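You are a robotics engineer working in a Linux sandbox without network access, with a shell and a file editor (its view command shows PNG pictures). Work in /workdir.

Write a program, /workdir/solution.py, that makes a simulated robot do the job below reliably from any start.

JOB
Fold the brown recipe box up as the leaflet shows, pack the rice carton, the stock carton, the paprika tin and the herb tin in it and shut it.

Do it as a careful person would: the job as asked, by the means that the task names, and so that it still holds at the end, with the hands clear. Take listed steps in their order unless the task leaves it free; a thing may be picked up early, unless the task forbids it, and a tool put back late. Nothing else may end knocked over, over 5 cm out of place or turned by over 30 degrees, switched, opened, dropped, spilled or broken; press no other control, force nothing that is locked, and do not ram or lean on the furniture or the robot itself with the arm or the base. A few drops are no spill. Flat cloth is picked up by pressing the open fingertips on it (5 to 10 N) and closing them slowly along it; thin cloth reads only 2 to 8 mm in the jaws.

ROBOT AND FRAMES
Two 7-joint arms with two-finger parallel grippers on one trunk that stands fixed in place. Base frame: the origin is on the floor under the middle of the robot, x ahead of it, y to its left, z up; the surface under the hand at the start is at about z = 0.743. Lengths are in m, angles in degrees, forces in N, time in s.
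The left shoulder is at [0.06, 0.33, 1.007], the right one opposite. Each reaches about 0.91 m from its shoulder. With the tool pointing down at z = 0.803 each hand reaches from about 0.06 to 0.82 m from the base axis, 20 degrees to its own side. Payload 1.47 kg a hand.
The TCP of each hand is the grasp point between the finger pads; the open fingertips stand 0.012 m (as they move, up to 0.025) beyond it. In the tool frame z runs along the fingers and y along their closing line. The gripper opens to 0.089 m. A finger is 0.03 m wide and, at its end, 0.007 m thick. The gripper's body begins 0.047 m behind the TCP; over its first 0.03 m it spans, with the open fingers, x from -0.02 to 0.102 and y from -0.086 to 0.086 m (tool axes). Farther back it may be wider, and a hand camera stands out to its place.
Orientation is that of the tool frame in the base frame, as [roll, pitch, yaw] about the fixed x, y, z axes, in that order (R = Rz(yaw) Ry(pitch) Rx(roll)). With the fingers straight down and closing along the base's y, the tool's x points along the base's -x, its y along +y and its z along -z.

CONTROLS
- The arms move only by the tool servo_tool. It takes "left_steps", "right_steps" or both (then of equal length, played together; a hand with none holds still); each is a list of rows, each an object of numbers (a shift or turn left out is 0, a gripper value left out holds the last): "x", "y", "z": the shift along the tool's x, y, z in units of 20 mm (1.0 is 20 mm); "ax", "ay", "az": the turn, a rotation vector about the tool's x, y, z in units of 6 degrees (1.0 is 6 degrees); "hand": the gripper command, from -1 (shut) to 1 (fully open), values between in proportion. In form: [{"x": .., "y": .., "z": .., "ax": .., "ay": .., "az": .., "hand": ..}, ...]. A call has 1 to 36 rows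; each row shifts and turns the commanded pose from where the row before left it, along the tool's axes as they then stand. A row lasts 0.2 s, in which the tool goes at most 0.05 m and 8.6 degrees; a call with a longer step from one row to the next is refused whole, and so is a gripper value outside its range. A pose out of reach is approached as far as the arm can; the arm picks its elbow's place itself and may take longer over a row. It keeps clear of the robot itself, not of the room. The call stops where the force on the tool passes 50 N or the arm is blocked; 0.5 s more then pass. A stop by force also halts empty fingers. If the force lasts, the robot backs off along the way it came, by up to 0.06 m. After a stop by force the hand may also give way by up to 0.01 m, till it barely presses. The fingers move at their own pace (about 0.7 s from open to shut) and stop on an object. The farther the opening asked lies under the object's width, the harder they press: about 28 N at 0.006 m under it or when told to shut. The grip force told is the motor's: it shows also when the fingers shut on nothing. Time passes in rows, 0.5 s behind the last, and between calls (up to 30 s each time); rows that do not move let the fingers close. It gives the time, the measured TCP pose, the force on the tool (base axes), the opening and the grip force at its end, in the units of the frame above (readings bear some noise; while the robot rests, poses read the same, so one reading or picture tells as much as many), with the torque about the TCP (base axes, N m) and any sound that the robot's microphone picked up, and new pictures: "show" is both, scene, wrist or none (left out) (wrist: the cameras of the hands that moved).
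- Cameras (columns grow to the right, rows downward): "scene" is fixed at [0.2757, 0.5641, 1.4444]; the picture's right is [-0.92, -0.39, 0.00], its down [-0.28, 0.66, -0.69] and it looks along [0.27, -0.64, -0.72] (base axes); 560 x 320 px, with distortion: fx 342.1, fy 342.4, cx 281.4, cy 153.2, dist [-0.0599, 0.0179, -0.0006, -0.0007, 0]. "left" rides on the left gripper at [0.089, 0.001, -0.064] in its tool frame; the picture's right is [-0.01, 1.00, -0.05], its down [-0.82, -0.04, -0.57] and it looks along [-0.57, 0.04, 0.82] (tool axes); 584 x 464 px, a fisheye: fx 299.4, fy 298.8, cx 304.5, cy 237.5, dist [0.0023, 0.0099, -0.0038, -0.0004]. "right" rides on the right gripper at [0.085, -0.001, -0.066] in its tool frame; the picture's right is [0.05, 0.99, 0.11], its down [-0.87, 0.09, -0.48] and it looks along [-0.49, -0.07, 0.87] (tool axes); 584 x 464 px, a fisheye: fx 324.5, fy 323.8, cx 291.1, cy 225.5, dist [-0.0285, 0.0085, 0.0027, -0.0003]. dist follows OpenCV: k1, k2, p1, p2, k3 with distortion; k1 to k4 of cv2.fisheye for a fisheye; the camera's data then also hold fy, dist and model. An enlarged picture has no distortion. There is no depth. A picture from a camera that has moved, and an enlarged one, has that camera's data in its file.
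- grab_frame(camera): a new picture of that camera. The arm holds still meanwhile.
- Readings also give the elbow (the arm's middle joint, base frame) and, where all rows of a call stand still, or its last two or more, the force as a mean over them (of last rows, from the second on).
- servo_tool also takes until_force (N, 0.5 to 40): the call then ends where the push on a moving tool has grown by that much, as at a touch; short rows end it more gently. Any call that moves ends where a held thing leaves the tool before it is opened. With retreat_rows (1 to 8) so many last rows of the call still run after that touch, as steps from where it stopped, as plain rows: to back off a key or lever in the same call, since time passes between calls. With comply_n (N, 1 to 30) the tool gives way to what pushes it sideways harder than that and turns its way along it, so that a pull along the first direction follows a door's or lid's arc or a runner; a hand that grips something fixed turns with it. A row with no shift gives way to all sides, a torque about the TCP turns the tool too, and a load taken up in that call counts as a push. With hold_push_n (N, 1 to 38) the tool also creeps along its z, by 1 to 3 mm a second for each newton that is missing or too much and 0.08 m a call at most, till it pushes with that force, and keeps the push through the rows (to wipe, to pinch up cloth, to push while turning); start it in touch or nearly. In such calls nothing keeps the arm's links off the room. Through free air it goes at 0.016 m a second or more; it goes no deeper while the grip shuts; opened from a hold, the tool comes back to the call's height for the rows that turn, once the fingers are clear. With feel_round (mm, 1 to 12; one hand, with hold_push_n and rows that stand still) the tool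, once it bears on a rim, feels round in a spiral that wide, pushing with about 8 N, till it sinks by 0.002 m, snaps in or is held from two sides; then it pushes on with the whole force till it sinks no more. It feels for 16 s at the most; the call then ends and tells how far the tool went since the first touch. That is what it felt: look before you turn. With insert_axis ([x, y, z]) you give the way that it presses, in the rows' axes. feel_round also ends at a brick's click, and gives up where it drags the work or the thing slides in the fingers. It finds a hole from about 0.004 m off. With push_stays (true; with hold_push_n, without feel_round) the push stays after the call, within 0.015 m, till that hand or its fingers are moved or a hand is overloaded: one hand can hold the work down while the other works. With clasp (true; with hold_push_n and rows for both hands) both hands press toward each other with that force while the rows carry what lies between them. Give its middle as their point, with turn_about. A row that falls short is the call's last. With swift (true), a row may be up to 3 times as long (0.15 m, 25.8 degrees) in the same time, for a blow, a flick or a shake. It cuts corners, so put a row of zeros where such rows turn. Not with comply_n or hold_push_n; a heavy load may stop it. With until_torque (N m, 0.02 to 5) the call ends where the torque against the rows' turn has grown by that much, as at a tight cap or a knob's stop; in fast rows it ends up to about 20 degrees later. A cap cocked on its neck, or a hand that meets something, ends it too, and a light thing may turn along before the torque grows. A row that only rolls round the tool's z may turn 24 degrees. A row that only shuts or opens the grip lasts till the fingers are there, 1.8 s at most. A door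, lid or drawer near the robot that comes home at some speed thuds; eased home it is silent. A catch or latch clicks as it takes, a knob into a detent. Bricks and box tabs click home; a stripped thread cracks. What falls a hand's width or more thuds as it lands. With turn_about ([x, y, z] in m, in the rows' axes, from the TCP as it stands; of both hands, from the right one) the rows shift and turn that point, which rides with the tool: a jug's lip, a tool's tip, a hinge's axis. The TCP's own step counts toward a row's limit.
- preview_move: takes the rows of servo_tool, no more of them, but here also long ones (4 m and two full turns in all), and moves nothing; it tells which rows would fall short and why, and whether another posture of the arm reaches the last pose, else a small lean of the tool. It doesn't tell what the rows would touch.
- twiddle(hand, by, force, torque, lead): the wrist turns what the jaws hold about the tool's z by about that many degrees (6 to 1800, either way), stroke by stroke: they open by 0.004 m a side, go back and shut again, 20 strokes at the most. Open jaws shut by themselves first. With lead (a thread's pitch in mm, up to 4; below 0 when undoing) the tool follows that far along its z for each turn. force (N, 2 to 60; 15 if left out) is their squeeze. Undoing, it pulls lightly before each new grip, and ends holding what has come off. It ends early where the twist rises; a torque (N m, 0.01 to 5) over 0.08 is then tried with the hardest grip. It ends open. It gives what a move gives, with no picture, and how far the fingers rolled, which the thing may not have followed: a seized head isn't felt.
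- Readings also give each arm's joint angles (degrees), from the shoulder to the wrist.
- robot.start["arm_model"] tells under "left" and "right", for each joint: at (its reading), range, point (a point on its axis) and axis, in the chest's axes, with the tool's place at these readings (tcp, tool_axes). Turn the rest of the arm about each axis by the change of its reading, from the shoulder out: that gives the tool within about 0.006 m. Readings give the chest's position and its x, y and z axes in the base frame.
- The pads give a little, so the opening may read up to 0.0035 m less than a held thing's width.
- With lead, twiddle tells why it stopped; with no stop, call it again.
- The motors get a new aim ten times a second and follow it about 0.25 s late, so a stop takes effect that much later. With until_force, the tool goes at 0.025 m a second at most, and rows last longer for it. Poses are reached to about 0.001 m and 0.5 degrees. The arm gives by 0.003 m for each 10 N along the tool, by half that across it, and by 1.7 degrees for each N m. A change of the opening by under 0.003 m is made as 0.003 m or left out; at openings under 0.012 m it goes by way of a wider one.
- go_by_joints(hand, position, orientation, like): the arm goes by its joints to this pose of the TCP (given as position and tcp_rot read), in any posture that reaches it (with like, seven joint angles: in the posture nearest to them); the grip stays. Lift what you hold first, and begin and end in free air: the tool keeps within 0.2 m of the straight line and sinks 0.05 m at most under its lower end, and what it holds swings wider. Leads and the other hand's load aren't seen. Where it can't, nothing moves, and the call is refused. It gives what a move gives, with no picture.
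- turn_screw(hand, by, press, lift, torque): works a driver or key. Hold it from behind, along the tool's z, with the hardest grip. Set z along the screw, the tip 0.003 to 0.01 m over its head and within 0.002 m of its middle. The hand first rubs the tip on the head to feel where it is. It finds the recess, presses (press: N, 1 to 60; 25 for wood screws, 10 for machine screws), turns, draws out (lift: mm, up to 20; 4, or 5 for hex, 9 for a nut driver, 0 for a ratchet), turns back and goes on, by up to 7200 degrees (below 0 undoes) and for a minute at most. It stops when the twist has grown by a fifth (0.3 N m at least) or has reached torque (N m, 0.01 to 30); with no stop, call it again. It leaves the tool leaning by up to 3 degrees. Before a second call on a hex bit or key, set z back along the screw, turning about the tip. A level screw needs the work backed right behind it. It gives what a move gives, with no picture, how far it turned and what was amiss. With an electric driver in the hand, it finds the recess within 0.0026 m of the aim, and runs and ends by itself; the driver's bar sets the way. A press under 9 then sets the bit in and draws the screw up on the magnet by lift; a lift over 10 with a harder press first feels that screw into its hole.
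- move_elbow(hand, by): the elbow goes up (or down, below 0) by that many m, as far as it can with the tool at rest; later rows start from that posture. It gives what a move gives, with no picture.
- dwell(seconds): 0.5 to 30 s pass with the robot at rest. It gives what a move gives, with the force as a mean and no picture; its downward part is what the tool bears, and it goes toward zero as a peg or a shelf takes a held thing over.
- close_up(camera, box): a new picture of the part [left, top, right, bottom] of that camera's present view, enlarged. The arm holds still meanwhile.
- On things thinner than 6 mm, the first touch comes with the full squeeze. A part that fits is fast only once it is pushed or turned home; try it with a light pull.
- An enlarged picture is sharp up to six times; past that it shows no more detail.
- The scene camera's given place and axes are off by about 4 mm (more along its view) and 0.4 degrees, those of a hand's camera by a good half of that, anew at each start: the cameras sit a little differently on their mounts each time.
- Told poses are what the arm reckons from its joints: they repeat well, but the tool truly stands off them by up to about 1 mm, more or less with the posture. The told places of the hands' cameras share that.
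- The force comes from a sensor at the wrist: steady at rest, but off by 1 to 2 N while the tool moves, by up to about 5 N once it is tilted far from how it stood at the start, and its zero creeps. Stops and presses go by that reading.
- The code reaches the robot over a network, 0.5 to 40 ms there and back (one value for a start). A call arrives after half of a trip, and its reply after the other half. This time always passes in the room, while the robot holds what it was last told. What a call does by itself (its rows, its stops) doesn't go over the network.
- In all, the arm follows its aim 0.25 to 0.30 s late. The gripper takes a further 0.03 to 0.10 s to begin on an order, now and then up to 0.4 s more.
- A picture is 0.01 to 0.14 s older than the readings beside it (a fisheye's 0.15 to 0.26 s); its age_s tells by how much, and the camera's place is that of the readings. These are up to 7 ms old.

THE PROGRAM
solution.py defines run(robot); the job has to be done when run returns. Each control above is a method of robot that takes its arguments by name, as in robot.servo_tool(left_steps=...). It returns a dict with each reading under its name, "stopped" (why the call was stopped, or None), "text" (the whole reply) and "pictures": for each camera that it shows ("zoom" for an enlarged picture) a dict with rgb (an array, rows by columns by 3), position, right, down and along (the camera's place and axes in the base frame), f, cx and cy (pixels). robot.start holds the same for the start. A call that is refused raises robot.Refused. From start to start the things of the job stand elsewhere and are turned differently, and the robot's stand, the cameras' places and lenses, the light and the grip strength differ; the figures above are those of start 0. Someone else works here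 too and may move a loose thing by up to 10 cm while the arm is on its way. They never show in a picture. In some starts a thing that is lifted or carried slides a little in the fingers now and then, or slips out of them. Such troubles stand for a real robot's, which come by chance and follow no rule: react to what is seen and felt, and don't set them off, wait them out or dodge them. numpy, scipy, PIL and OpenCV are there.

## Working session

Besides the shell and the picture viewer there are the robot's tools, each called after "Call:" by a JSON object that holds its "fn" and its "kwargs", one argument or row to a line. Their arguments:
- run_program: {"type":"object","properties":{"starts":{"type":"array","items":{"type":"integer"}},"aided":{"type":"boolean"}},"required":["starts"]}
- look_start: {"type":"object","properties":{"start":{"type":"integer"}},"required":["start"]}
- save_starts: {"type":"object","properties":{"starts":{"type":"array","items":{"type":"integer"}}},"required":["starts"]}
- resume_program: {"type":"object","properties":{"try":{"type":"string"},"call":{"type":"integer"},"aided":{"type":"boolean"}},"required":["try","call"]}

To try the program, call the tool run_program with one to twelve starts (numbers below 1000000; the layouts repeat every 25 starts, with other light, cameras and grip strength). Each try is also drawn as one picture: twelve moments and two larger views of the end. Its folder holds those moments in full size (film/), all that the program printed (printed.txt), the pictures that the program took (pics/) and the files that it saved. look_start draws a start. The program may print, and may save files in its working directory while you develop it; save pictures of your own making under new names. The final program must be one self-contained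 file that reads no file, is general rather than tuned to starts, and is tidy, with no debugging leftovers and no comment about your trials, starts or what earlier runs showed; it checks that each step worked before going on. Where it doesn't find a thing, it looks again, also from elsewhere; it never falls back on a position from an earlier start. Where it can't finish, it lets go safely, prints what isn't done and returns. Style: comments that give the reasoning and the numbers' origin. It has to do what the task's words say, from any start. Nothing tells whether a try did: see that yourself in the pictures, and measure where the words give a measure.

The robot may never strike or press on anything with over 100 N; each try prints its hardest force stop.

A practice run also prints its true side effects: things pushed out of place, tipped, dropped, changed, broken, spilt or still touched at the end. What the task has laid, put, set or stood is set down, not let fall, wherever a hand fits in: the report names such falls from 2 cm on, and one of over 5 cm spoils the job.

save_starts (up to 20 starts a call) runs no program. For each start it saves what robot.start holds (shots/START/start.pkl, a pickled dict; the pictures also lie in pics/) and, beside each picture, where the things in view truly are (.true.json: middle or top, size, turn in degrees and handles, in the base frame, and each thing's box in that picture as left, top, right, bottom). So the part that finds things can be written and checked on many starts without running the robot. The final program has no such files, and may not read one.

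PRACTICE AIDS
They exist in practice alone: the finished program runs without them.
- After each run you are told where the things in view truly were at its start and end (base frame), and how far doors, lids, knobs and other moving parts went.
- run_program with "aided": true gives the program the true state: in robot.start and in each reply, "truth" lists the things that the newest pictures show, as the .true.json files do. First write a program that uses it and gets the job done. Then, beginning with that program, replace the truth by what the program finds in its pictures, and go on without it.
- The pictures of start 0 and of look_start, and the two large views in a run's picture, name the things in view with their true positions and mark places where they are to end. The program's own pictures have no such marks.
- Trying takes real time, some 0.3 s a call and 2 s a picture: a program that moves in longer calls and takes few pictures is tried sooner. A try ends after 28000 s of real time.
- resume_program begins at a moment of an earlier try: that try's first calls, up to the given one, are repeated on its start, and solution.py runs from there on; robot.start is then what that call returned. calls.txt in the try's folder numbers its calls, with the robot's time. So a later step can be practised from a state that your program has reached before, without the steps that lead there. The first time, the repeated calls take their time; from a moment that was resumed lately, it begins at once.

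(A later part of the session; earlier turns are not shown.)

```bash
cd /workdir && cat src/a_base.py src/b_box.py src/d_bench.py src/g_run.py
```

```text
import contextlib
import re

import cv2
import numpy as np
from scipy import ndimage, optimize
from scipy.spatial.transform import Rotation

HANDS = ("left", "right")
SIDE = {"left": -1, "right": 1}
OTHER = {"left": "right", "right": "left"}
UP = np.array([0.0, 0.0, 1.0])

# The gripper, from the robot's description.
OPEN = 0.089
FINGER_WIDTH = 0.031
FINGER_END = 0.0065
# A row may go 0.05 m and 8.6 degrees; a call has 36 rows at most.
ROW_SHIFT, ROW_TURN, CALL_ROWS, ROW_TIME = 0.045, 8.3, 36, 0.2


class Trouble(Exception):
    """A step did not work and cannot be put right."""


class Mishap(Trouble):
    """A move was stopped or missed its mark. After a fresh look, the step may still work."""


# ---------------------------------------------------------------- geometry

def sin(degrees):
    return np.sin(np.radians(degrees))


def cos(degrees):
    return np.cos(np.radians(degrees))


def vec(*values):
    return np.array(values, float)


def unit(v):
    v = np.asarray(v, float)
    return v / np.linalg.norm(v, axis=-1, keepdims=True)


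def turn(axis, degrees):
    return Rotation.from_rotvec(unit(axis) * np.radians(degrees)).as_matrix()


def wrap(degrees, period=360.0):
    return (degrees + period / 2) % period - period / 2


def sweep(first, last, step):
    """Values from first (left out) to last, no more than step apart."""
    return np.linspace(first, last, max(1, int(np.ceil(abs(last - first) / step))) + 1)[1:]


def tip_reach(opening):
    """How far the fingertips stand beyond the TCP. They swing on 55 mm links, which gives
    the 12 mm (open) to 25 mm of the robot's description."""
    return np.sqrt(0.055 ** 2 - (opening / 2 - 0.009) ** 2) - 0.030


def finger_thickness(height):
    """From the pad's face to the finger's back, at a height above its tip (measured on the gripper)."""
    return np.interp(height, (0.040, 0.045, 0.050, 0.058), (0.013, 0.017, 0.023, 0.033))


class Pose:
    """A hand's TCP, its axes (as columns) and its opening, in the base frame."""

    def __init__(self, p, axes, opening):
        self.p, self.axes, self.opening = np.asarray(p, float), axes, opening

    def moved(self, shift):
        return Pose(self.p + shift, self.axes, self.opening)

    def opened(self, opening):
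        return Pose(self.p, self.axes, opening)

    def turned(self, point, axis, degrees):
        r = turn(axis, degrees)
        return Pose(point + r @ (self.p - point), r @ self.axes, self.opening)

    @property
    def tip(self):
        return self.p + self.axes[:, 2] * tip_reach(self.opening)

    def extent(self, direction):
        """How far the fingertips' corners stand out from their middle in a direction."""
        x, y, _ = np.abs(direction @ self.axes)
        return x * FINGER_WIDTH / 2 + y * (self.opening / 2 + FINGER_END)

    def backed(self, direction, gap=0.0):
        """Set back so that the leading corner, not the middle, is a gap short of the tip's place."""
        return self.moved(-direction * (self.extent(direction) + gap))


def hand_axes(hand, lean, spin):
    """Tool axes from a lean (the level direction in which the wrist lies from the fingertips,
    as long as the tilt in degrees) and a spin. At spin 0 the hand's camera is on the robot's
    side, at 90 toward the other hand; the last joint allows about 0 to 320 on both arms."""
    tilt = Rotation.from_rotvec(np.radians([-lean[1], lean[0], 0.0])).as_matrix()
    return tilt @ turn(UP, -SIDE[hand] * spin) @ np.diag([-1.0, 1.0, -1.0])


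def lean_and_spin(hand, axes):
    """The inverse of hand_axes."""
    wrist = -axes[:, 2]
    level = np.hypot(wrist[0], wrist[1])
    lean = wrist[:2] / max(level, 1e-9) * np.degrees(np.arctan2(level, wrist[2]))
    x = hand_axes(hand, lean, 0).T @ axes[:, 0]
    return lean, (SIDE[hand] * np.degrees(np.arctan2(x[1], x[0])) + 45) % 360 - 45


# ---------------------------------------------------------------- the arms

class Arms:
    """Moves the hands through absolute poses. Rows count from the commanded pose, not the
    measured one, so that pose is tracked here. Both hands get rows in every call, which keeps
    up the push of a hand that holds the work."""

    def __init__(self, robot):
        self.robot, self.reply = robot, robot.start
        self.aim = {hand: self.measured(hand) for hand in HANDS}
        self.zero = {hand: np.zeros(3) for hand in HANDS}
        self.heard, self.carrier = "", None

    def measured(self, hand):
        axes = Rotation.from_euler("xyz", self.reply[hand + "_tcp_rot"], degrees=True)
        return Pose(self.reply[hand + "_position"], axes.as_matrix(), self.reply[hand + "_width"])

    def tare(self, hand):
        """The wrist sensor's zero depends on the tilt, so it is taken anew before a touch."""
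        self.zero[hand] = np.array(self.reply[hand + "_force"])

    def settle(self, hand):
        """For a hand in free air. The elbow wanders over many moves, which uses up the last
        joint's range; with an upright hand the fifth joint shows how far. Relative rows add up
        their errors, by some 2 mm in a long swing. Both are put right, and the sensor is tared."""
        goal = self.aim[hand]
        if goal.axes[2, 2] < -0.99 and abs(self.reply[hand + "_joint angles"][4]) > 22:
            with contextlib.suppress(self.robot.Refused):
                self.reply = self.robot.move_elbow(hand=hand, by=0.2)
        drift = self.measured(hand).p - goal.p
        if np.linalg.norm(drift) > 0.0013 and np.linalg.norm(self.reply[hand + "_force"]) < 6:
            self.aim[hand] = goal.moved(drift)
            self.move(hand, goal)
        self.tare(hand)

    def force(self, hand):
        return np.array(self.reply[hand + "_force"]) - self.zero[hand]

    @staticmethod
    def _row(a, b):
        shift = a.axes.T @ (b.p - a.p) / 0.02
        twist = Rotation.from_matrix(a.axes.T @ b.axes).as_rotvec(degrees=True) / 6
        grip = np.clip(2 * b.opening / OPEN - 1, -1, 1)
        return dict(zip(("x", "y", "z", "ax", "ay", "az", "hand"), map(float, [*shift, *twist, grip])))

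    def fill(self, paths, step=ROW_SHIFT):
        """Both hands' paths, equally long and cut into pieces that fit a row."""
        filled = {hand: [self.aim[hand]] for hand in HANDS}
        for i in range(max(len(path) for path in paths.values())):
            legs, count = {}, 1
            for hand in HANDS:
                a = filled[hand][-1]
                b = paths[hand][i] if i < len(paths.get(hand, ())) else a
                twist = Rotation.from_matrix(a.axes.T @ b.axes).as_rotvec()
                legs[hand] = a, b, twist
                count = max(count, int(np.ceil(np.linalg.norm(b.p - a.p) / step)),
                            int(np.ceil(np.degrees(np.linalg.norm(twist)) / ROW_TURN)))
            for hand, (a, b, twist) in legs.items():
                for t in np.arange(1, count + 1) / count:
                    filled[hand].append(Pose(a.p + t * (b.p - a.p),
                                             a.axes @ Rotation.from_rotvec(t * twist).as_matrix(),
                                             a.opening + t * (b.opening - a.opening)))
        return filled

    def play(self, paths, step=ROW_SHIFT, **options):
        """Runs {hand: [poses]} together. True if an until_force touch ended it."""
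        while any(paths.values()):
            filled = self.fill(paths, step)
            rows = {hand + "_steps": [self._row(a, b) for a, b in zip(poses, poses[1:CALL_ROWS + 1])]
                    for hand, poses in filled.items()}
            self.reply = self.robot.servo_tool(**rows, **options)
            self.heard += str(self.reply.get("heard", ""))
            stopped, text = self.reply["stopped"], self.reply["text"]
            row = re.search(r"stopped in row (\d+)", text)
            done = int(row.group(1)) if row else len(rows["left_steps"])
            short = [hand for hand in HANDS if hand + " hand out of reach" in text]
            for hand, poses in filled.items():
                lost = stopped or hand in short
                self.aim[hand] = self.measured(hand).opened(poses[done].opening) if lost else poses[done]
            # The robot also stops when a flap that slides between the open fingers leaves one of them.
            false_alarm = stopped and "left the tool" in stopped and not self.carrier
            if stopped and not false_alarm and "until_force" in options:
                return True
            if short or (stopped and not false_alarm):
                raise Mishap(stopped or f"the {short[0]} hand fell short of its aim")
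            paths = {hand: poses[done + (not stopped):] for hand, poses in filled.items()}
        return False

    def move(self, hand, *poses, step=ROW_SHIFT, **options):
        return self.play({hand: list(poses)}, step, **options)

    def shift(self, hand, by, step=ROW_SHIFT):
        self.move(hand, self.aim[hand].moved(by), step=step)

    def wait(self, seconds):
        self.move("left", *[self.aim["left"]] * max(1, round(seconds / ROW_TIME)))

    def route(self, hand, goal, height, start=None):
        """Poses that go up to a fingertip height, over and down to the goal. Lean and spin change
        on the way over, so the last joint always turns the way that it can. A hand that leans
        toward its own shoulder lines up with the forearm, where the wrist flips; so the way to
        and from a lean toward the robot bulges toward the other arm."""
        start = start or self.aim[hand]
        a, b = (pose.tip + UP * max(0.0, height - pose.tip[2]) for pose in (start, goal))
        (lean_a, spin_a), (lean_b, spin_b) = (lean_and_spin(hand, pose.axes) for pose in (start, goal))
        around = any(lean[0] < -12 and SIDE[hand] * lean[1] > -12 for lean in (lean_a, lean_b))
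        bulge = vec(0, SIDE[hand] * 15) * (around and np.linalg.norm(lean_b - lean_a) > 15)
        swing = np.hypot(spin_b - spin_a, np.linalg.norm(lean_b - lean_a) + 2 * np.linalg.norm(bulge))
        count = int(max(np.linalg.norm(b - a) / ROW_SHIFT, swing / ROW_TURN) * 1.1) + 1
        poses = [start.moved(a - start.tip)]
        for t in np.arange(1, count + 1) / count:
            lean = lean_a + t * (lean_b - lean_a) + 4 * t * (1 - t) * bulge
            axes = hand_axes(hand, lean, spin_a + t * (spin_b - spin_a))
            poses.append(Pose(a + t * (b - a) - axes[:, 2] * tip_reach(goal.opening), axes, goal.opening))
        # Stops act 0.25 s late; at 12 mm a row a knock on the way down stays well under 100 N.
        return poses + [goal.moved(UP * z) for z in sweep(b[2] - goal.tip[2], 0, 0.012)]

    def reseat(self, hand, pose):
        """Goes to a pose in the posture that all later moves count on: elbow up and a little
        outward, wrist not flipped, last joint far from its ends."""
        orientation = Rotation.from_matrix(pose.axes).as_euler("xyz", degrees=True)
        self.reply = self.robot.go_by_joints(hand=hand, position=pose.p.tolist(), orientation=orientation.tolist(),
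                                             like=[20, -15, -5, 130, -2, 62, -78])
        self.aim[hand] = pose.opened(self.aim[hand].opening)

    def press(self, hand, direction, newtons, travel, step=0.0015):
        """Advances in small steps until the hand pushes with that force; False if it has gone
        the travel without. Arm and fingers together give about 1 mm for 2.2 N."""
        gone = 0.0
        for _ in range(int(travel / step) + 6):
            missing = newtons + self.force(hand) @ direction
            if abs(missing) < 0.15 * newtons + 0.3:
                return True
            if gone >= travel:
                break
            advance = np.clip(missing / 2200, -step, step)
            try:
                self.shift(hand, direction * advance)
                gone += advance
            except Mishap:
                # The robot's own stop has taken the push off; it is built up again more gently.
                if step < 0.003:
                    raise
                return self.press(hand, direction, newtons, travel, step / 2)
        return -self.force(hand) @ direction > 0.5 * newtons


# ---------------------------------------------------------------- the box

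CARD = 0.003
# From a side's crease to the inner face of its finished wall: half the outer wall, ears and inner wall.
SIDE_WALL = 0.0085


def cut_pattern(length, width, height):
    """The flat blank that the leaflet draws, for a box of that size. Coordinates: u along the
    box's length to the right, v from the front wall toward the lid, from the floor's middle.
    Gives {panel: (parent, a point of its crease, the way it points from there, outline)}.
    The allowances are the die's: one card thickness for each layer that a panel has to pass."""
    a, b = length / 2, width / 2
    ear, lid = a - 0.0035, a - 0.0112
    rim = b + height
    nose = rim + width - 0.003
    ear_end, wing, tuck = ear + b - 0.0045, 0.85 * height, 0.9 * height
    inner, inner_end = a + height + 0.007, a + 2 * height + 0.0057

    def both(half):
        return half + [(-u, v) for u, v in half[::-1]]

    panels = {
        "floor": (None, (0, 0), (0, 1), both([(a, -b), (a, b)])),
        "front": ("floor", (0, -b), (0, -1), both([(ear, -rim), (ear, -b)])),
        "back": ("floor", (0, b), (0, 1), both([(ear, b), (ear, rim)])),
        "lid": ("back", (0, rim), (0, 1), both([(lid, rim), (lid, nose)])),
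        "tuck": ("lid", (0, nose), (0, 1), both([
            (lid - 0.003, nose), (lid - 0.004, nose + tuck - 0.02),
            (lid - 0.010, nose + tuck - 0.006), (lid - 0.024, nose + tuck)])),
    }
    for hand, s in SIDE.items():
        half = {
            "outer": ("floor", a, [(a, -b - 0.001), (a + height, -b - 0.001),
                                   (a + height, b + 0.001), (a, b + 0.001)]),
            "top": (hand + " outer", a + height, [(a + height, 0.0025 - b), (inner, 0.0025 - b),
                                                  (inner, b - 0.0025), (a + height, b - 0.0025)]),
            "inner": (hand + " top", inner, [(inner, 0.0025 - b), (inner_end, 0.006 - b),
                                             (inner_end, b - 0.006), (inner, b - 0.0025)]),
            "wing": ("lid", lid, [(lid, rim + 0.003), (lid + 0.15 * wing, rim + 0.0045),
                                  (lid + 0.45 * wing, rim + 0.11 * width),
                                  (lid + 0.72 * wing, rim + 0.24 * width),
                                  (lid + wing, rim + 0.44 * width), (lid + wing, nose - 0.027),
                                  (lid, nose - 0.008)]),
        }
        for wall, t in (("front", -1), ("back", 1)):
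            outline = [(ear, b + 0.0035), (ear_end, b + 0.003), (ear_end, rim - 0.018),
                       (ear + 0.6 * (ear_end - ear), rim - 0.0045), (ear, rim - 0.002)]
            half[wall + " ear"] = (wall, ear, [(u, t * v) for u, v in outline[::t]])
        for name, (parent, crease, outline) in half.items():
            panels[f"{hand} {name}"] = (parent, (s * crease, 0), (s, 0), [(s * u, v) for u, v in outline[::s]])
    return panels


class Box:
    """Where the box lies, how large it is and how far each crease is folded (degrees).
    Its origin is on the table under the floor's middle; at heading 0 the lid points along x."""

    def __init__(self, origin, heading, size, folds=None):
        self.origin, self.heading = np.array(origin, float), float(heading)
        self.length, self.width, self.height = self.size = tuple(size)
        self.folds = dict(folds or {})

    @property
    def axes(self):
        return turn(UP, self.heading - 90)

    def moved(self, origin, heading):
        return Box(origin, heading, self.size, self.folds)

    def way(self, hand, out, back, up):
        """A direction, with the first coordinate counted toward that hand's own side."""
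        return self.axes @ vec(SIDE[hand] * out, back, up)

    def at(self, hand, out, back, up):
        return self.origin + self.way(hand, out, back, up)

    def pose(self, hand, tip, lean=(0, 0), spin=0, opening=0.0):
        """The hand with the middle of its fingertips at a point, leaning (outward, backward)."""
        axes = hand_axes(hand, self.way(hand, *lean, 0), spin - SIDE[hand] * self.heading)
        return Pose(tip - axes[:, 2] * tip_reach(opening), axes, opening)

    def panels(self):
        """{panel: (outline of its middle plane, normal of its inner face)} in the base frame."""
        frames, placed = {None: (self.axes, self.origin + UP * CARD / 2)}, {}
        for name, (parent, crease, way, outline) in cut_pattern(*self.size).items():
            r, t = frames[parent]
            fold = turn((way[1], -way[0], 0), self.folds.get(name, 0.0))
            crease = vec(*crease, 0)
            r, t = frames[name] = r @ fold, t + r @ (crease - fold @ crease)
            placed[name] = np.array(outline) @ r[:, :2].T + t, r[:, 2]
        return placed

    def outlines(self):
        return [outline for outline, _ in self.panels().values()]


# ---------------------------------------------------------------- the bench

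WALLS = ("front", "back")


class Bench:
    """The arms and cameras, and all that is known of the table, the box and the goods."""

    def __init__(self, robot):
        self.robot, self.arms = robot, Arms(robot)
        self.cameras = {hand: Camera() for hand in HANDS}
        self.table, self.items, self.packed, self.latest = None, {}, [], []
        # A middling mailer box on a surface at the stated height; the survey replaces all of it.
        self.box = Box((0.5, 0.0, 0.743), 0.0, (0.21, 0.136, 0.062))

    @property
    def level(self):
        return self.box.origin[2]

    def go(self, goals, height=0.1):
        """Takes hands to poses by way of a height above the table. They take turns if their
        cameras, which stand 0.1 m out from the fingers, would meet."""
        routes = {hand: self.arms.route(hand, goal, self.level + height) for hand, goal in goals.items()}
        left, right = ([pose.p + 0.1 * pose.axes[:, 0] for pose in poses] for poses in self.arms.fill(routes).values())
        apart = np.linalg.norm(np.subtract(left, right), axis=1).min() > 0.06
        for turn_of in [routes] if apart else [{hand: routes[hand]} for hand in routes]:
            self.arms.play(turn_of)
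        for hand in goals:
            self.arms.settle(hand)

    def hover(self, hand, out, back, lean, spin, up=CARD):
        """Shut fingers with their lowest corner 4 mm over a point of the box."""
        return self.box.pose(hand, self.box.at(hand, out, back, up), lean, spin).backed(-UP, 0.004)

    def press_down(self, hand, newtons, travel):
        if not self.arms.press(hand, -UP, newtons, travel, 0.006):
            raise Mishap(f"the {hand} hand found nothing to press on")

    def stand_clear(self):
        """Sets down what is carried, lets go of the card and draws the hands back along their
        fingers, as far as each of these moves can be made."""
        arms, failure = self.arms, contextlib.suppress(Trouble, self.robot.Refused)
        if arms.carrier:
            with failure:
                arms.move(arms.carrier, arms.aim[arms.carrier].moved(-UP * 0.1), until_force=3)
            arms.carrier = None
        for hand in HANDS:
            here = arms.measured(hand)
            eased = here.opened(min(OPEN, here.opening + 0.012) if here.opening > 0.001 else 0.0)
            for back in (0.0, 0.04, 0.08):
                with failure:
                    arms.move(hand, eased.moved(-back * here.axes[:, 2]), step=0.012)

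    def views(self, hands=HANDS):
        self.latest = [View(self.robot.grab_frame(camera=hand)["pictures"][hand], self.cameras[hand]) for hand in hands]
        return self.latest

    def overhead(self, hand, x, y, spin):
        return Pose((x, -SIDE[hand] * y, self.level + 0.32), hand_axes(hand, (0, 0), spin), 0.0)

    def scan(self, apart=0.17):
        """Pictures of the whole table. The cameras look outward, back, inward and ahead, so
        that nothing stays hidden and the errors of their mounts show."""
        views = []
        for place in ((0.55, apart, 90), (0.62, apart, 180), (0.55, apart + 0.03, 270), (0.4, apart, 20)):
            self.go({hand: self.overhead(hand, *place) for hand in HANDS}, 0.29)
            views += self.views()
        return views

    def get_ready(self):
        for hand in HANDS:
            self.arms.reseat(hand, self.overhead(hand, 0.45, 0.27, 90))

    def survey(self):
        self.get_ready()
        for _ in range(3):
            views = self.scan()
            balance(views, self.level)
            self.box, share = fit_box(views, search_box(views, self.box, range(-180, 180, 5)), height_doubt=0.01)
            if share > 0.5:
                break
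        else:
            raise Trouble("the flat box is not to be seen")
        self.feel_level()
        self.box, _ = fit_box(views, self.box, reaches=(0.005, 0.003), height_doubt=1e-5)
        for name in PRINTS:
            self.items[name] = measure_item(views, name, self.level) or measure_item(self.scan(0.28), name, self.level)
            if not self.items[name]:
                raise Trouble(f"the {name} is not to be seen")
        covered = footprint(self.box.outlines(), 0.008) | footprint([i.outline() for i in self.items.values()], 0.025)
        self.table = Table(views, self.level, covered)

    def feel_level(self):
        """A touch on the flat card gives the table's height to half a millimetre."""
        hand = "left" if self.box.origin[1] > 0 else "right"
        tip = self.box.at(hand, 0, 0.02, 0.015)
        self.go({hand: Pose(tip + UP * tip_reach(0.0), hand_axes(hand, (0, 0), 20), 0.0),
                 OTHER[hand]: self.overhead(OTHER[hand], 0.42, 0.25, 20)}, 0.05)
        if not self.arms.move(hand, self.arms.aim[hand].moved(-UP * 0.025), step=0.002, until_force=3):
            raise Trouble("the table is not at the height that the cameras show")
        self.box.origin[2] = self.arms.measured(hand).tip[2] - CARD + 0.0003
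        self.arms.shift(hand, UP * 0.05)

    def find(self, views, item, roughly=False):
        """A known item where it should be, or else anywhere in these views; None if it is not seen.
        A tin that falls on the box's wall may turn over, and whatever falls may come to lie
        aslant. No fit agrees with it then, but its colour tells its place roughly."""
        found = fit_item(views, item) or search_item(views, item)
        if item.round and not found:
            twins = [other.outline() for other in self.items.values() if other.round and other.name != item.name]
            near = footprint(self.box.outlines()[:1], 0.14) | footprint([item.outline()], 0.03)
            found = search_upturned(views, item, near & ~footprint(twins) & (self.table.depth(MAP) > 0))
        return found or (sight_item(views, item, 0.12) if roughly else None)

    def search(self, name):
        """Looks all over the table for an item, and notes where the other loose goods are by now.
        It is measured anew, for it may lie on another face."""
        for apart in (0.17, 0.28):
            views = self.scan(apart)
            for other in set(self.items) - {name, *self.packed}:
                self.items[other] = self.find(views, self.items[other]) or self.items[other]
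            item = measure_item(views, name, self.level) or self.find(views, self.items[name], roughly=True)
            if item:
                return item
        raise Trouble(f"the {name} is not to be seen")

    def look(self, hands=HANDS, folds=(), back=-0.09):
        """Finds the box anew, with free hands. Their cameras look in from beside its front
        corners, where the walls stand out against the table and the lid is in view as well."""
        self.go({hand: self.box.pose(hand, self.box.at(hand, 0.122, back, 0.17), spin=270) for hand in hands}, 0.11)
        return self.locate(hands, folds)

    def locate(self, hands, folds=()):
        """Fits the box where it should be. If it is not there, it is looked for all over the
        pictures, and then, if no hand holds anything, from other places."""
        views = self.views(hands)
        # A wide search may catch on a wrong edge of a box that has hardly moved.
        wide, narrow = fit_box(views, self.box, folds), fit_box(views, self.box, folds, (0.005, 0.003))
        box, share = narrow if narrow[1] > wide[1] + 0.1 else wide
        busy = any(self.arms.measured(hand).opening > self.arms.aim[hand].opening + 0.0008 for hand in HANDS)
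        for again in (False, True):
            if share > 0.6 or (again and (share > 0.4 or busy)):
                break
            views = self.scan() if again else views
            guess = search_box(views, self.box, self.box.heading + np.arange(-40, 41, 5))
            box, share = max((box, share), fit_box(views, guess, folds), key=lambda fit: fit[1])
        if share < 0.3:
            raise Trouble("the box does not look as it should")
        self.box = box
        return box


# ---------------------------------------------------------------- the job

# The leaflet's order. For the right wall the box is held by its left ears, for the left wall by the right wall.
STEPS = (
    ("finding the box and the goods", Bench.survey),
    ("raising the front and back walls", raise_walls),
    ("folding the right ears in", fold_ears, "right"),
    ("folding the left ears in", fold_ears, "left"),
    ("setting the back wall up", match_walls),
    ("rolling the right wall in", fold_side, "right", clamp_ears),
    ("rolling the left wall in", fold_side, "left", hold_side_wall),
    ("packing the stock carton", pack_item, "stock carton"),
    ("packing the paprika tin", pack_item, "paprika tin"),
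    ("packing the herb tin", pack_item, "herb tin"),
    ("packing the rice carton", pack_item, "rice carton"),
    ("making room for the lid's flaps", clear_the_walls),
    ("folding the lid's right wing", fold_wing, "right"),
    ("folding the lid's left wing", fold_wing, "left"),
    ("shutting the lid", shut_lid),
)


def carry_out(bench, step, *arguments):
    """After a mishap the hands stand clear, the box is found anew and the step begins once more."""
    unheld = {wall: angle for wall, angle in bench.box.folds.items() if wall in WALLS}
    for _ in range(2):
        try:
            return step(bench, *arguments)
        except (Mishap, bench.robot.Refused):
            bench.stand_clear()
            bench.box.folds.update(unheld)
            if "back" in bench.box.folds:
                bench.look(folds=WALLS)
    return step(bench, *arguments)


def run(robot):
    bench = Bench(robot)
    for number, (_, *step) in enumerate(STEPS):
        try:
            carry_out(bench, *step)
        except (Trouble, robot.Refused) as trouble:
            bench.stand_clear()
            print(f"Stopped: {trouble}. Not done: {', '.join(name for name, *_ in STEPS[number:])}.")
            return
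    print("The box is folded, packed and shut.")
```

View /workdir/runs/085_start17/film.png

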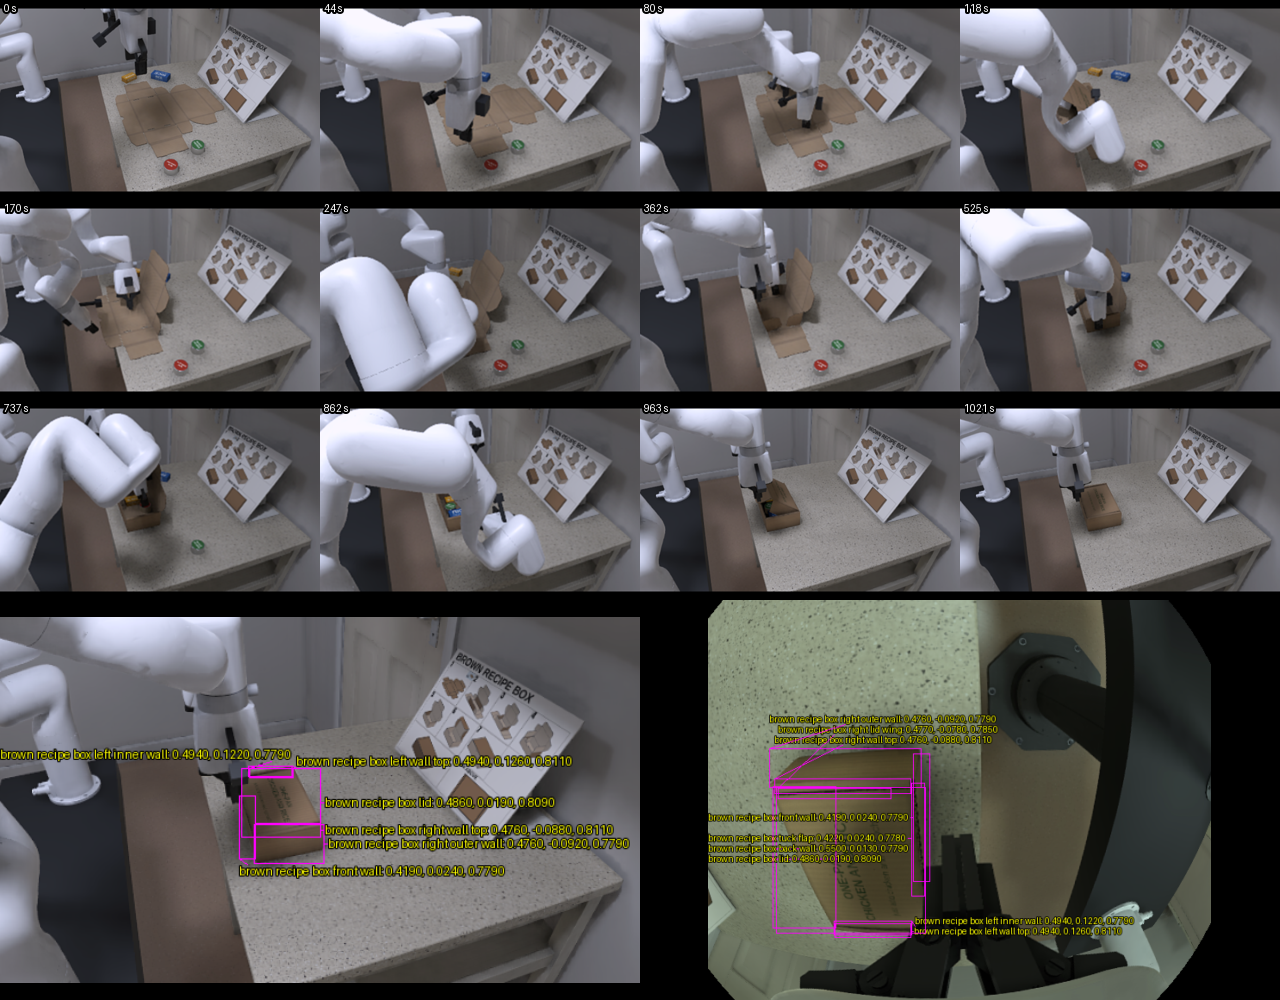

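```bash
cd /workdir && cp -r src bak/src_085 && cat src/c_vision.py
```

```text
# ---------------------------------------------------------------- seeing

# A hand camera's stated place is off by about 2 mm (more along its view) and 0.2 degrees.
MOUNT_SPREAD = vec(0.002, 0.002, 0.003, 0.004, 0.004, 0.004)
# The map of the table: 3 mm cells over all that the hands can reach.
CELL = 0.003
MAP = np.stack(np.meshgrid(np.arange(0.15, 1.0, CELL), np.arange(-0.66, 0.66, CELL), indexing="ij"), -1)


def at_height(xy, z):
    return np.concatenate([xy, np.full((*np.shape(xy)[:-1], 1), z)], -1)


def cells(points):
    """Map cells of base-frame points, as (column, row) for OpenCV."""
    return np.round((np.asarray(points)[..., :2] - MAP[0, 0]) / CELL).astype(np.int32)[..., ::-1]


def footprint(outlines, margin=0.0):
    """The map cells within a margin of these convex outlines."""
    mask = np.zeros(MAP.shape[:2], np.uint8)
    for outline in outlines:
        cv2.fillConvexPoly(mask, cv2.convexHull(np.ascontiguousarray(cells(outline))), 1)
    return ndimage.distance_transform_edt(mask == 0) * CELL <= margin if mask.any() else mask > 0


class Camera:
    """What is learnt of a hand camera: the error of its mount, and the table's colour in it."""

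    def __init__(self):
        self.mount, self.white = np.zeros(6), np.ones(3)


class View:
    """One picture of a hand's fisheye camera."""

    def __init__(self, picture, camera):
        self.camera, self.rgb, self.shaded = camera, picture["rgb"].astype(np.float32), False
        self.stated = np.array(picture["position"]), np.column_stack([picture[k] for k in ("right", "down", "along")])
        self.focal, self.centre = vec(picture["f"], picture["fy"]), vec(picture["cx"], picture["cy"])
        self.distortion = np.polynomial.Polynomial([1.0, *picture["dist"]])
        # The gripper's body fills the lowest rows. The fingers and the lens's rim are black and,
        # unlike a deep shadow, reach the picture's border.
        soft = cv2.blur(self.rgb, (3, 3))
        black = ndimage.binary_opening((soft.max(2) < 65) & (np.ptp(soft, axis=2) < 12), iterations=2)
        black[int(0.825 * len(black)):] = True
        hidden = ndimage.binary_dilation(black, iterations=3)
        self.valid = ~ndimage.binary_propagation(np.zeros_like(hidden), mask=hidden, border_value=1)

    def allow_for_shade(self):
        """For a view into the box: its shadows are as black as the fingers, and their grain looks like colour."""
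        self.rgb[cv2.blur(self.rgb, (3, 3)).max(2) < 50] = 0.2 * self.camera.white
        self.valid[:], self.shaded = True, True

    def pose(self, mount=None):
        mount = self.camera.mount if mount is None else mount
        position, axes = self.stated
        return position + axes @ mount[:3], axes @ cv2.Rodrigues(mount[3:])[0]

    def project(self, points, mount=None):
        position, axes = self.pose(mount)
        local = (points - position) @ axes
        radius = np.linalg.norm(local[..., :2], axis=-1, keepdims=True) + 1e-12
        angle = np.minimum(np.arctan2(radius, local[..., 2:]), 1.5)
        return self.centre + self.focal * local[..., :2] / radius * angle * self.distortion(angle ** 2)

    def rays(self, pixels):
        flat = (pixels - self.centre) / self.focal
        radius = angle = np.linalg.norm(flat, axis=-1, keepdims=True) + 1e-12
        for _ in range(5):
            angle = np.minimum(radius / self.distortion(np.minimum(angle, 1.5) ** 2), 1.5)
        return np.concatenate([flat / radius * np.sin(angle), np.cos(angle)], -1) @ self.pose()[1].T

    def sample(self, image, pixels):
        """The image at these pixels; NaN where the picture shows nothing of the room."""
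        image = image.astype(np.float32)
        image[~self.valid] = np.nan
        return cv2.remap(image, pixels.astype(np.float32), None, cv2.INTER_LINEAR, borderValue=[np.nan] * 3)

    def from_above(self, image, z):
        return self.sample(image, self.project(at_height(MAP, z)))

    @property
    def colour(self):
        """Log colour against the table's: differences of its channels are free of shade and cast."""
        return np.log((self.rgb + 4) / (self.camera.white + 4))

    @property
    def chroma(self):
        """Log red and log blue over green."""
        return self.colour[..., ::2] - self.colour[..., 1:2]


def warmth(colour):
    """Red over blue: 0 on the table, 0.2 and more on brown card."""
    return colour[..., 0] - colour[..., 2]


def fuse(layers):
    """The median of several views' maps. What lies off the table's plane differs and drops out."""
    layers = np.sort(layers, axis=0)
    seen = np.isfinite(layers).sum(0, keepdims=True)
    return sum(np.take_along_axis(layers, np.maximum(i, 0), 0)[0] for i in ((seen - 1) // 2, seen // 2)) / 2


def balance(views, z):
    """The table is the large surface before the robot that is brightest in blue; its colour
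    serves as white. The very brightest cells are the leaflet's."""
    before = (np.abs(MAP[..., 0] - 0.6) < 0.2) & (np.abs(MAP[..., 1]) < 0.38)
    for camera in {view.camera for view in views}:
        bright = []
        for view in (view for view in views if view.camera is camera):
            rgb = view.from_above(view.rgb, z)[before]
            low, high = np.nanpercentile(rgb[:, 2], (72, 92))
            bright.append(np.median(rgb[(rgb[:, 2] >= low) & (rgb[:, 2] <= high)], axis=0))
        camera.white = np.median(unit(bright), axis=0) * np.linalg.norm(bright, axis=1).mean()


def hits(panels, eye, rays):
    """How far each ray goes before it meets the card; the panels are convex slabs."""
    first = np.full(len(rays), np.inf)
    for outline, normal in panels.values():
        sides = unit(np.cross(np.roll(outline, -1, 0) - outline, normal))
        planes = np.vstack([sides, normal, -normal])
        face = (outline[0] - eye) @ normal
        room = np.r_[np.sum((outline - eye) * sides, 1), CARD / 2 + face, CARD / 2 - face]
        slope = rays @ planes.T + 1e-12
        enter = np.where(slope < 0, room / slope, 0).max(1)
        leave = np.where(slope > 0, room / slope, np.inf).min(1)
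        first = np.where(enter < leave, np.minimum(first, enter), first)
    return first


def card_edges(box):
    """Both ends of every edge of both faces of every panel."""
    return np.concatenate([np.stack([outline, np.roll(outline, -1, 0)], 1) + side * normal
                           for outline, normal in box.panels().values() for side in (-CARD / 2, CARD / 2)])


class Outline:
    """Points on the box's expected silhouette in a view, each paired with the place within
    reach where the picture turns from card to table."""

    def __init__(self, view, box, reach):
        self.view, eye, panels, edges = view, view.pose()[0], box.panels(), card_edges(box)
        counts = np.ceil(np.linalg.norm(edges[:, 1] - edges[:, 0], axis=1) / 0.006).astype(int)
        edge = np.tile(np.repeat(np.arange(len(edges)), counts), 2)
        share = np.tile(np.concatenate([(np.arange(n) + 0.5) / n for n in counts]), 2)[:, None]
        along = edges[edge, 1] - edges[edge, 0]
        points = edges[edge, 0] + share * along
        pixels = view.project(points)
        normals = unit(view.project(points + 0.01 * along) - pixels + 1e-9)[:, ::-1] * (1, -1)
        normals[len(edge) // 2:] *= -1
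        keep = np.isfinite(view.sample(view.rgb[..., 0], pixels[None])[0])
        for gap in (0.15, 2.0, 5.0):
            keep[keep] = np.isinf(hits(panels, eye, view.rays((pixels + gap * normals)[keep])))
        self.expected = np.count_nonzero(keep)
        metres = np.linalg.norm(points - eye, axis=1) / view.focal[0]
        offsets = np.full(len(edge), np.nan)
        if self.expected:
            offsets[keep] = self._search(pixels[keep], normals[keep], reach / metres[keep])
        found = np.isfinite(offsets)
        self.edge, self.share, self.normals, self.metres = edge[found], share[found], normals[found], metres[found]
        self.targets = (pixels + offsets[:, None] * normals)[found]

    def _search(self, pixels, normals, reach):
        """Colour tells the card's edge from a shadow's; the blue channel then places it finely.
        Steps among warm tones count less: most lie between panels, but a shadow can be warm too."""
        steps = np.arange(-reach.max() - 6, reach.max() + 6, 0.5)
        lines = pixels[:, None] + steps[:, None] * normals[:, None]
        card = self.view.sample(cv2.blur(warmth(self.view.colour), (2, 2)), lines)
        card = np.interp(card, (0.02, 0.25, 0.7), (0.02, 0.25, 0.45))
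        drop = np.nan_to_num(ndimage.correlate1d(card, np.r_[[1] * 7, 0, 0, 0, [-1] * 7] / 7, axis=1))
        distance = np.abs(steps) / (reach[:, None] + 1)
        best = np.argmax(drop * (1 - 0.3 * distance) * (distance < 1), axis=1)
        rise = np.nan_to_num(np.gradient(self.view.sample(self.view.rgb[..., 2], lines), axis=1))
        rise = np.maximum(rise, 0) ** 3 * (np.abs(steps - steps[best, None]) <= 2.5) + 1e-9
        return np.where(drop[np.arange(len(best)), best] > 0.07, rise @ steps / rise.sum(1), np.nan)

    def errors(self, edges, mount=None):
        """In metres, across the silhouette."""
        points = edges[self.edge, 0] * (1 - self.share) + edges[self.edge, 1] * self.share
        return np.sum((self.view.project(points, mount) - self.targets) * self.normals, 1) * self.metres


def fit_box(views, box, folds=(), reaches=(0.025, 0.012, 0.005, 0.003), height_doubt=None):
    """Moves the box, and turns the named folds, until its silhouette lies on the pictures'.
    With a height_doubt (m), its size, the table's height and the cameras' mounts are fitted too.
    Gives the box and the share of its silhouette that agrees within 2 mm."""
    survey = height_doubt is not None
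    cameras = list({view.camera: None for view in views}) * survey
    start = np.r_[box.origin[:2], box.heading, [box.folds.get(name, 0.0) for name in folds]]
    spread = np.r_[0.01, 0.01, 5.0, [5.0] * len(folds)]
    if survey:
        start = np.concatenate([start, [box.origin[2], *box.size], *(camera.mount for camera in cameras)])
        spread = np.concatenate([spread, [height_doubt, 0.01, 0.01, 0.01], *[MOUNT_SPREAD / 4] * len(cameras)])

    def unpack(values):
        (x, y, heading), angles, rest = np.split(values, (3, 3 + len(folds)))
        z, *size = rest[:4] if survey else (box.origin[2], *box.size)
        mounts = dict(zip(cameras, rest[4:].reshape(-1, 6)))
        return Box((x, y, z), heading, size, {**box.folds, **dict(zip(folds, angles))}), mounts

    def errors(change):
        trial, mounts = unpack(start + change * spread)
        edges = card_edges(trial)
        return np.concatenate([outline.errors(edges, mounts.get(outline.view.camera)) for outline in outlines])

    change, fitted = np.zeros(len(start)), box
    for reach in reaches:
        outlines = [Outline(view, fitted, reach) for view in views]
        change = optimize.least_squares(lambda c: np.r_[errors(c) / (reach / 3), c], change,
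                                        loss="cauchy", max_nfev=15, ftol=1e-4).x
        fitted, mounts = unpack(start + change * spread)
        for camera, mount in mounts.items():
            camera.mount = mount
    return fitted, np.count_nonzero(np.abs(errors(change)) < 0.002) / max(40, sum(o.expected for o in outlines))


def search_box(views, box, headings):
    """The place and heading at which the panels that lie flat best cover the card in the map."""
    card = np.nan_to_num(np.clip(fuse([view.from_above(warmth(view.colour), box.origin[2]) for view in views])
                                 / 0.1 - 1, -1, 1))
    middle, best = MAP[len(MAP) // 2, MAP.shape[1] // 2], (-np.inf, None)
    for heading in headings:
        panels = Box((*middle, 0), heading, box.size, box.folds).panels().values()
        outlines = [outline for outline, _ in panels if outline[:, 2].max() < 1.2 * box.height]
        inside = footprint(outlines)
        around = footprint(outlines, 0.04) & ~inside
        score = cv2.filter2D(card, -1, inside / inside.sum() - around / around.sum(), borderType=cv2.BORDER_CONSTANT)
        if score.max() > best[0]:
            place = MAP[np.unravel_index(score.argmax(), score.shape)]
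            best = score.max(), Box((*place, box.origin[2]), heading, box.size, box.folds)
    return best[1]


class Table:
    """The clear part of the table: its front and side edges and the foot of the leaflet's board,
    each as (direction toward the inside, place along that direction)."""

    def __init__(self, views, z, covered):
        """covered: the map cells of the box and the goods, whose edges are not the table's."""
        colour = cv2.GaussianBlur(fuse([view.from_above(view.colour, z) for view in views]), (3, 3), 0)
        colour[covered] = np.nan
        bare = cv2.blur(np.float32(np.abs(np.diff(colour, axis=2)).max(2) < 0.06), (5, 5)) > 0.25

        def edge_finder(image):
            """Finds the straight line along which the image most often rises toward the inside."""
            slope = np.nan_to_num(np.stack(np.gradient(image), -1))
            sharp = bare & (np.linalg.norm(slope, axis=2) > 0.015)

            def edge(inward, near, far):
                way = vec(cos(inward), sin(inward))
                votes, places = np.histogram(MAP[sharp] @ way, np.arange(near, far, 0.001),
                                             weights=np.clip(slope[sharp] @ way, -0.08, 0.08))
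                votes = ndimage.gaussian_filter1d(votes, 2)
                return votes.max(), inward, places[votes.argmax()] + 0.0005
            return edge

        # The table is brighter than the floor and the cupboards, and warmer than white paper.
        rim, foot = edge_finder(colour[..., 2]), edge_finder(2 * np.minimum(warmth(colour), 0.02))
        edges = max(((rim(a, 0.21, 0.52), rim(a + 90, -0.55, -0.2), rim(a - 90, -0.55, -0.2))
                     for a in np.arange(-20, 20, 0.2)), key=lambda found: sum(edge[0] for edge in found))
        _, self.heading, self.front = edges[0]
        leaflet = max(foot(self.heading + a, -self.front - 0.7, -self.front - 0.44) for a in range(168, 193))
        self.edges = [(vec(cos(inward), sin(inward)), place) for _, inward, place in (*edges, leaflet)]

    def depth(self, points, edges=slice(None)):
        """How far points lie inside the nearest of these edges."""
        return np.min([points[..., :2] @ way - place for way, place in self.edges[edges]], axis=0)


# The goods are told by their print: tests on log(red / green) and log(blue / green).
PRINTS = {
    "rice carton": lambda red, blue: (blue > 0.25) & (red < -0.1),
    "stock carton": lambda red, blue: (blue < -0.38) & (red > -0.1) & (red < -0.5 * blue),
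    "paprika tin": lambda red, blue: (red > 0.38) & (np.abs(blue) < 0.9 * red),
    "herb tin": lambda red, blue: (red < -0.2) & (blue < 0.0),
}
# Blur rounds a patch's corners by about three pixels, which is this much on the table.
ROUNDING = 0.003
# How far a size may change in a fit. One view cannot tell size from distance; only a scan measures it.
KNOWN, UNKNOWN = 0.0001, 0.03


class Item:
    """A carton (a block) or a tin (a drum). Its size is (length, width, height); at heading 0
    the length lies along x."""

    def __init__(self, name, foot, heading, size):
        self.name, self.foot, self.heading, self.size = name, np.array(foot, float), heading, np.array(size, float)
        self.round = name.endswith("tin")

    def moved(self, foot, heading):
        return Item(self.name, foot, heading, self.size)

    def outline(self, share_of_height=0.0):
        angles = np.arange(0, 360, 10)
        shape = np.c_[cos(angles), sin(angles)] if self.round else vec((1, 1), (-1, 1), (-1, -1), (1, -1))
        return self.foot + at_height(shape / 2, share_of_height) * self.size @ turn(UP, self.heading).T

    def printed(self):
        """Points that span the coloured part of the top and of the whole, less ROUNDING on every
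        side. A carton is printed all over, a tin only inside its rim."""
        size = self.size * (0.955 if self.round else 1) - 2 * ROUNDING
        core = Item(self.name, self.foot + UP * (self.size[2] if self.round else ROUNDING), self.heading, size)
        if self.round:
            return core.outline(), core.outline()
        return core.outline(1.0), np.vstack([core.outline(1.0), core.outline()])


def print_mask(view, name):
    return ndimage.binary_opening(PRINTS[name](*np.moveaxis(view.chroma, 2, 0)), np.ones((2, 2))) & view.valid


class Patch:
    """An item's coloured patch in a view, as how far it reaches (m) in each of 24 directions."""

    WAYS = np.array([cos(np.arange(0, 360, 15)), sin(np.arange(0, 360, 15))])

    def __init__(self, view, item):
        self.eye, self.shaded, self.in_view = view.pose()[0], view.shaded, np.zeros(24, bool)
        self.toward = item.foot + UP * item.size[2] - self.eye
        self.across = np.linalg.svd(self.toward[None])[2][1:].T @ self.WAYS
        labels, _ = ndimage.label(ndimage.binary_closing(print_mask(view, item.name), iterations=3))
        pixels = np.argwhere(labels)
        near = pixels[np.linalg.norm(np.cross(view.rays(pixels[:, ::-1]), self.toward), axis=1) < 0.035]
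        if len(near) < 25:
            return
        patch = labels == np.bincount(labels[tuple(near.T)]).argmax()
        # Glare pales glossy print, so the item may reach as far as a trace of its hue or the glare does.
        pale = cv2.blur(view.chroma, (3, 3)) @ unit(view.chroma[patch].mean(0)) > 0.15
        glare = ndimage.binary_dilation(patch, iterations=70, mask=pale | (view.rgb.max(2) > 250))
        spans, with_glare = (self.spans(view.rays(np.argwhere(mask)[:, ::-1])) for mask in (patch, glare))
        self.in_view = ndimage.binary_erosion(view.valid, iterations=5)[patch][spans.argmax(0)]
        # Blur washes out the outermost pixel.
        pixel = np.linalg.norm(self.toward) / view.focal[0]
        self.least = spans.max(0) + pixel
        self.most = np.maximum(self.least, with_glare.max(0))

    def spans(self, rays):
        return rays @ self.across * (self.toward @ self.toward / (rays @ self.toward))[:, None]

    def errors(self, top, whole):
        top, spans = (self.spans(points - self.eye).max(0) + ROUNDING for points in (top, whole))
        if self.shaded:
            # Dark sides lose their colour, so the patch may end anywhere on them.
            spans = np.clip(self.least, top, spans)
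        within = np.clip(spans, self.least, self.most)
        # Between these bounds the item's edge is most likely near one of them.
        doubt = np.minimum(within - self.least, self.most - within)
        return (spans - within + 0.1 * doubt)[self.in_view]


def fit_item(views, item, size_spread=KNOWN):
    """Fits an item to its patches: in every view and every direction, the patch reaches as far
    as the item's farthest corner. None if it is not seen there."""
    patches = [patch for patch in (Patch(view, item) for view in views) if patch.in_view.any()]
    if sum(patch.in_view.sum() for patch in patches) < 16:
        return None
    start, spread = np.r_[item.foot[:2], item.heading, item.size], np.r_[0.05, 0.05, 200, [size_spread] * 3]

    def build(values):
        x, y, heading, length, width, height = values
        return Item(item.name, (x, y, item.foot[2]), heading, np.abs((length, length if item.round else width, height)))

    def errors(values):
        points = build(values).printed()
        return np.concatenate([patch.errors(*points) for patch in patches])

    best = min((optimize.least_squares(lambda v: np.r_[errors(v) / 0.0015, (v - start) / spread],
                                       start + (0, 0, turned, 0, 0, 0), x_scale=spread, loss="soft_l1")
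                for turned in ((0,) if item.round else (0, 60, -60))), key=lambda result: result.cost)
    found = build(best.x)
    if found.size[1] > found.size[0]:
        found = Item(item.name, found.foot, found.heading + 90, found.size[[1, 0, 2]])
    return found if np.median(np.abs(errors(best.x))) < 0.002 and found.size.min() > 0.015 else None


def sight_item(views, item, least=0.04):
    """The item at that place of the map where its top shows in most views. None if it shows less
    clearly than asked; a whole top in a single view gives about 0.4."""
    layers = np.array([view.from_above(print_mask(view, item.name), item.foot[2] + item.size[2]) for view in views])
    votes = ndimage.gaussian_filter(np.nansum(layers, 0) / (np.isfinite(layers).sum(0) + 1), 0.012 / CELL)
    place = MAP[np.unravel_index(votes.argmax(), votes.shape)]
    return item.moved((*place, item.foot[2]), item.heading) if votes.max() > least else None


def search_item(views, item, size_spread=KNOWN):
    sighted = sight_item(views, item)
    return sighted and fit_item(views, sighted, size_spread)


def measure_item(views, name, z):
    """Finds an item and its size in a scan, starting from a size between a tin's and a carton's."""
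    return search_item(views, Item(name, (0, 0, z), 0.0, (0.07, 0.045, 0.029)), UNKNOWN)


def search_upturned(views, tin, area):
    """Looks for a tin that shows its bare bottom, in an area of the map: a disc of the tin's size
    that is greyer, all round its rim, than the table or the card beside it."""
    places, rim = at_height(MAP[area], tin.foot[2]), unit(tin.outline()[::2] - tin.foot)
    tops, steps = places[:, None] + UP * tin.size[2], []
    for view in views:
        # Grey has a warmth of down to -0.25, the rice carton's blue far less.
        tint = np.abs(cv2.blur(warmth(view.colour), (3, 3)) + 0.25)
        inner, outer = (view.sample(tint, view.project(tops + rim * (tin.size[1] / 2 + gap)))
                        for gap in (-0.004, 0.004))
        steps.append(np.clip((outer - inner) / 0.05, -1, 1))
    # Corners and narrow cartons match a good part of a rim, so its weakest quarter decides.
    votes = np.sort(np.nan_to_num(fuse(steps)), axis=1)[:, :len(rim) // 4].mean(1)
    best = (votes > votes.max() - 0.2) & (np.linalg.norm(places - places[votes.argmax()], axis=1) < 0.01)
    return tin.moved(places[best].mean(0), tin.heading) if votes.max() > 0.7 else None
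```

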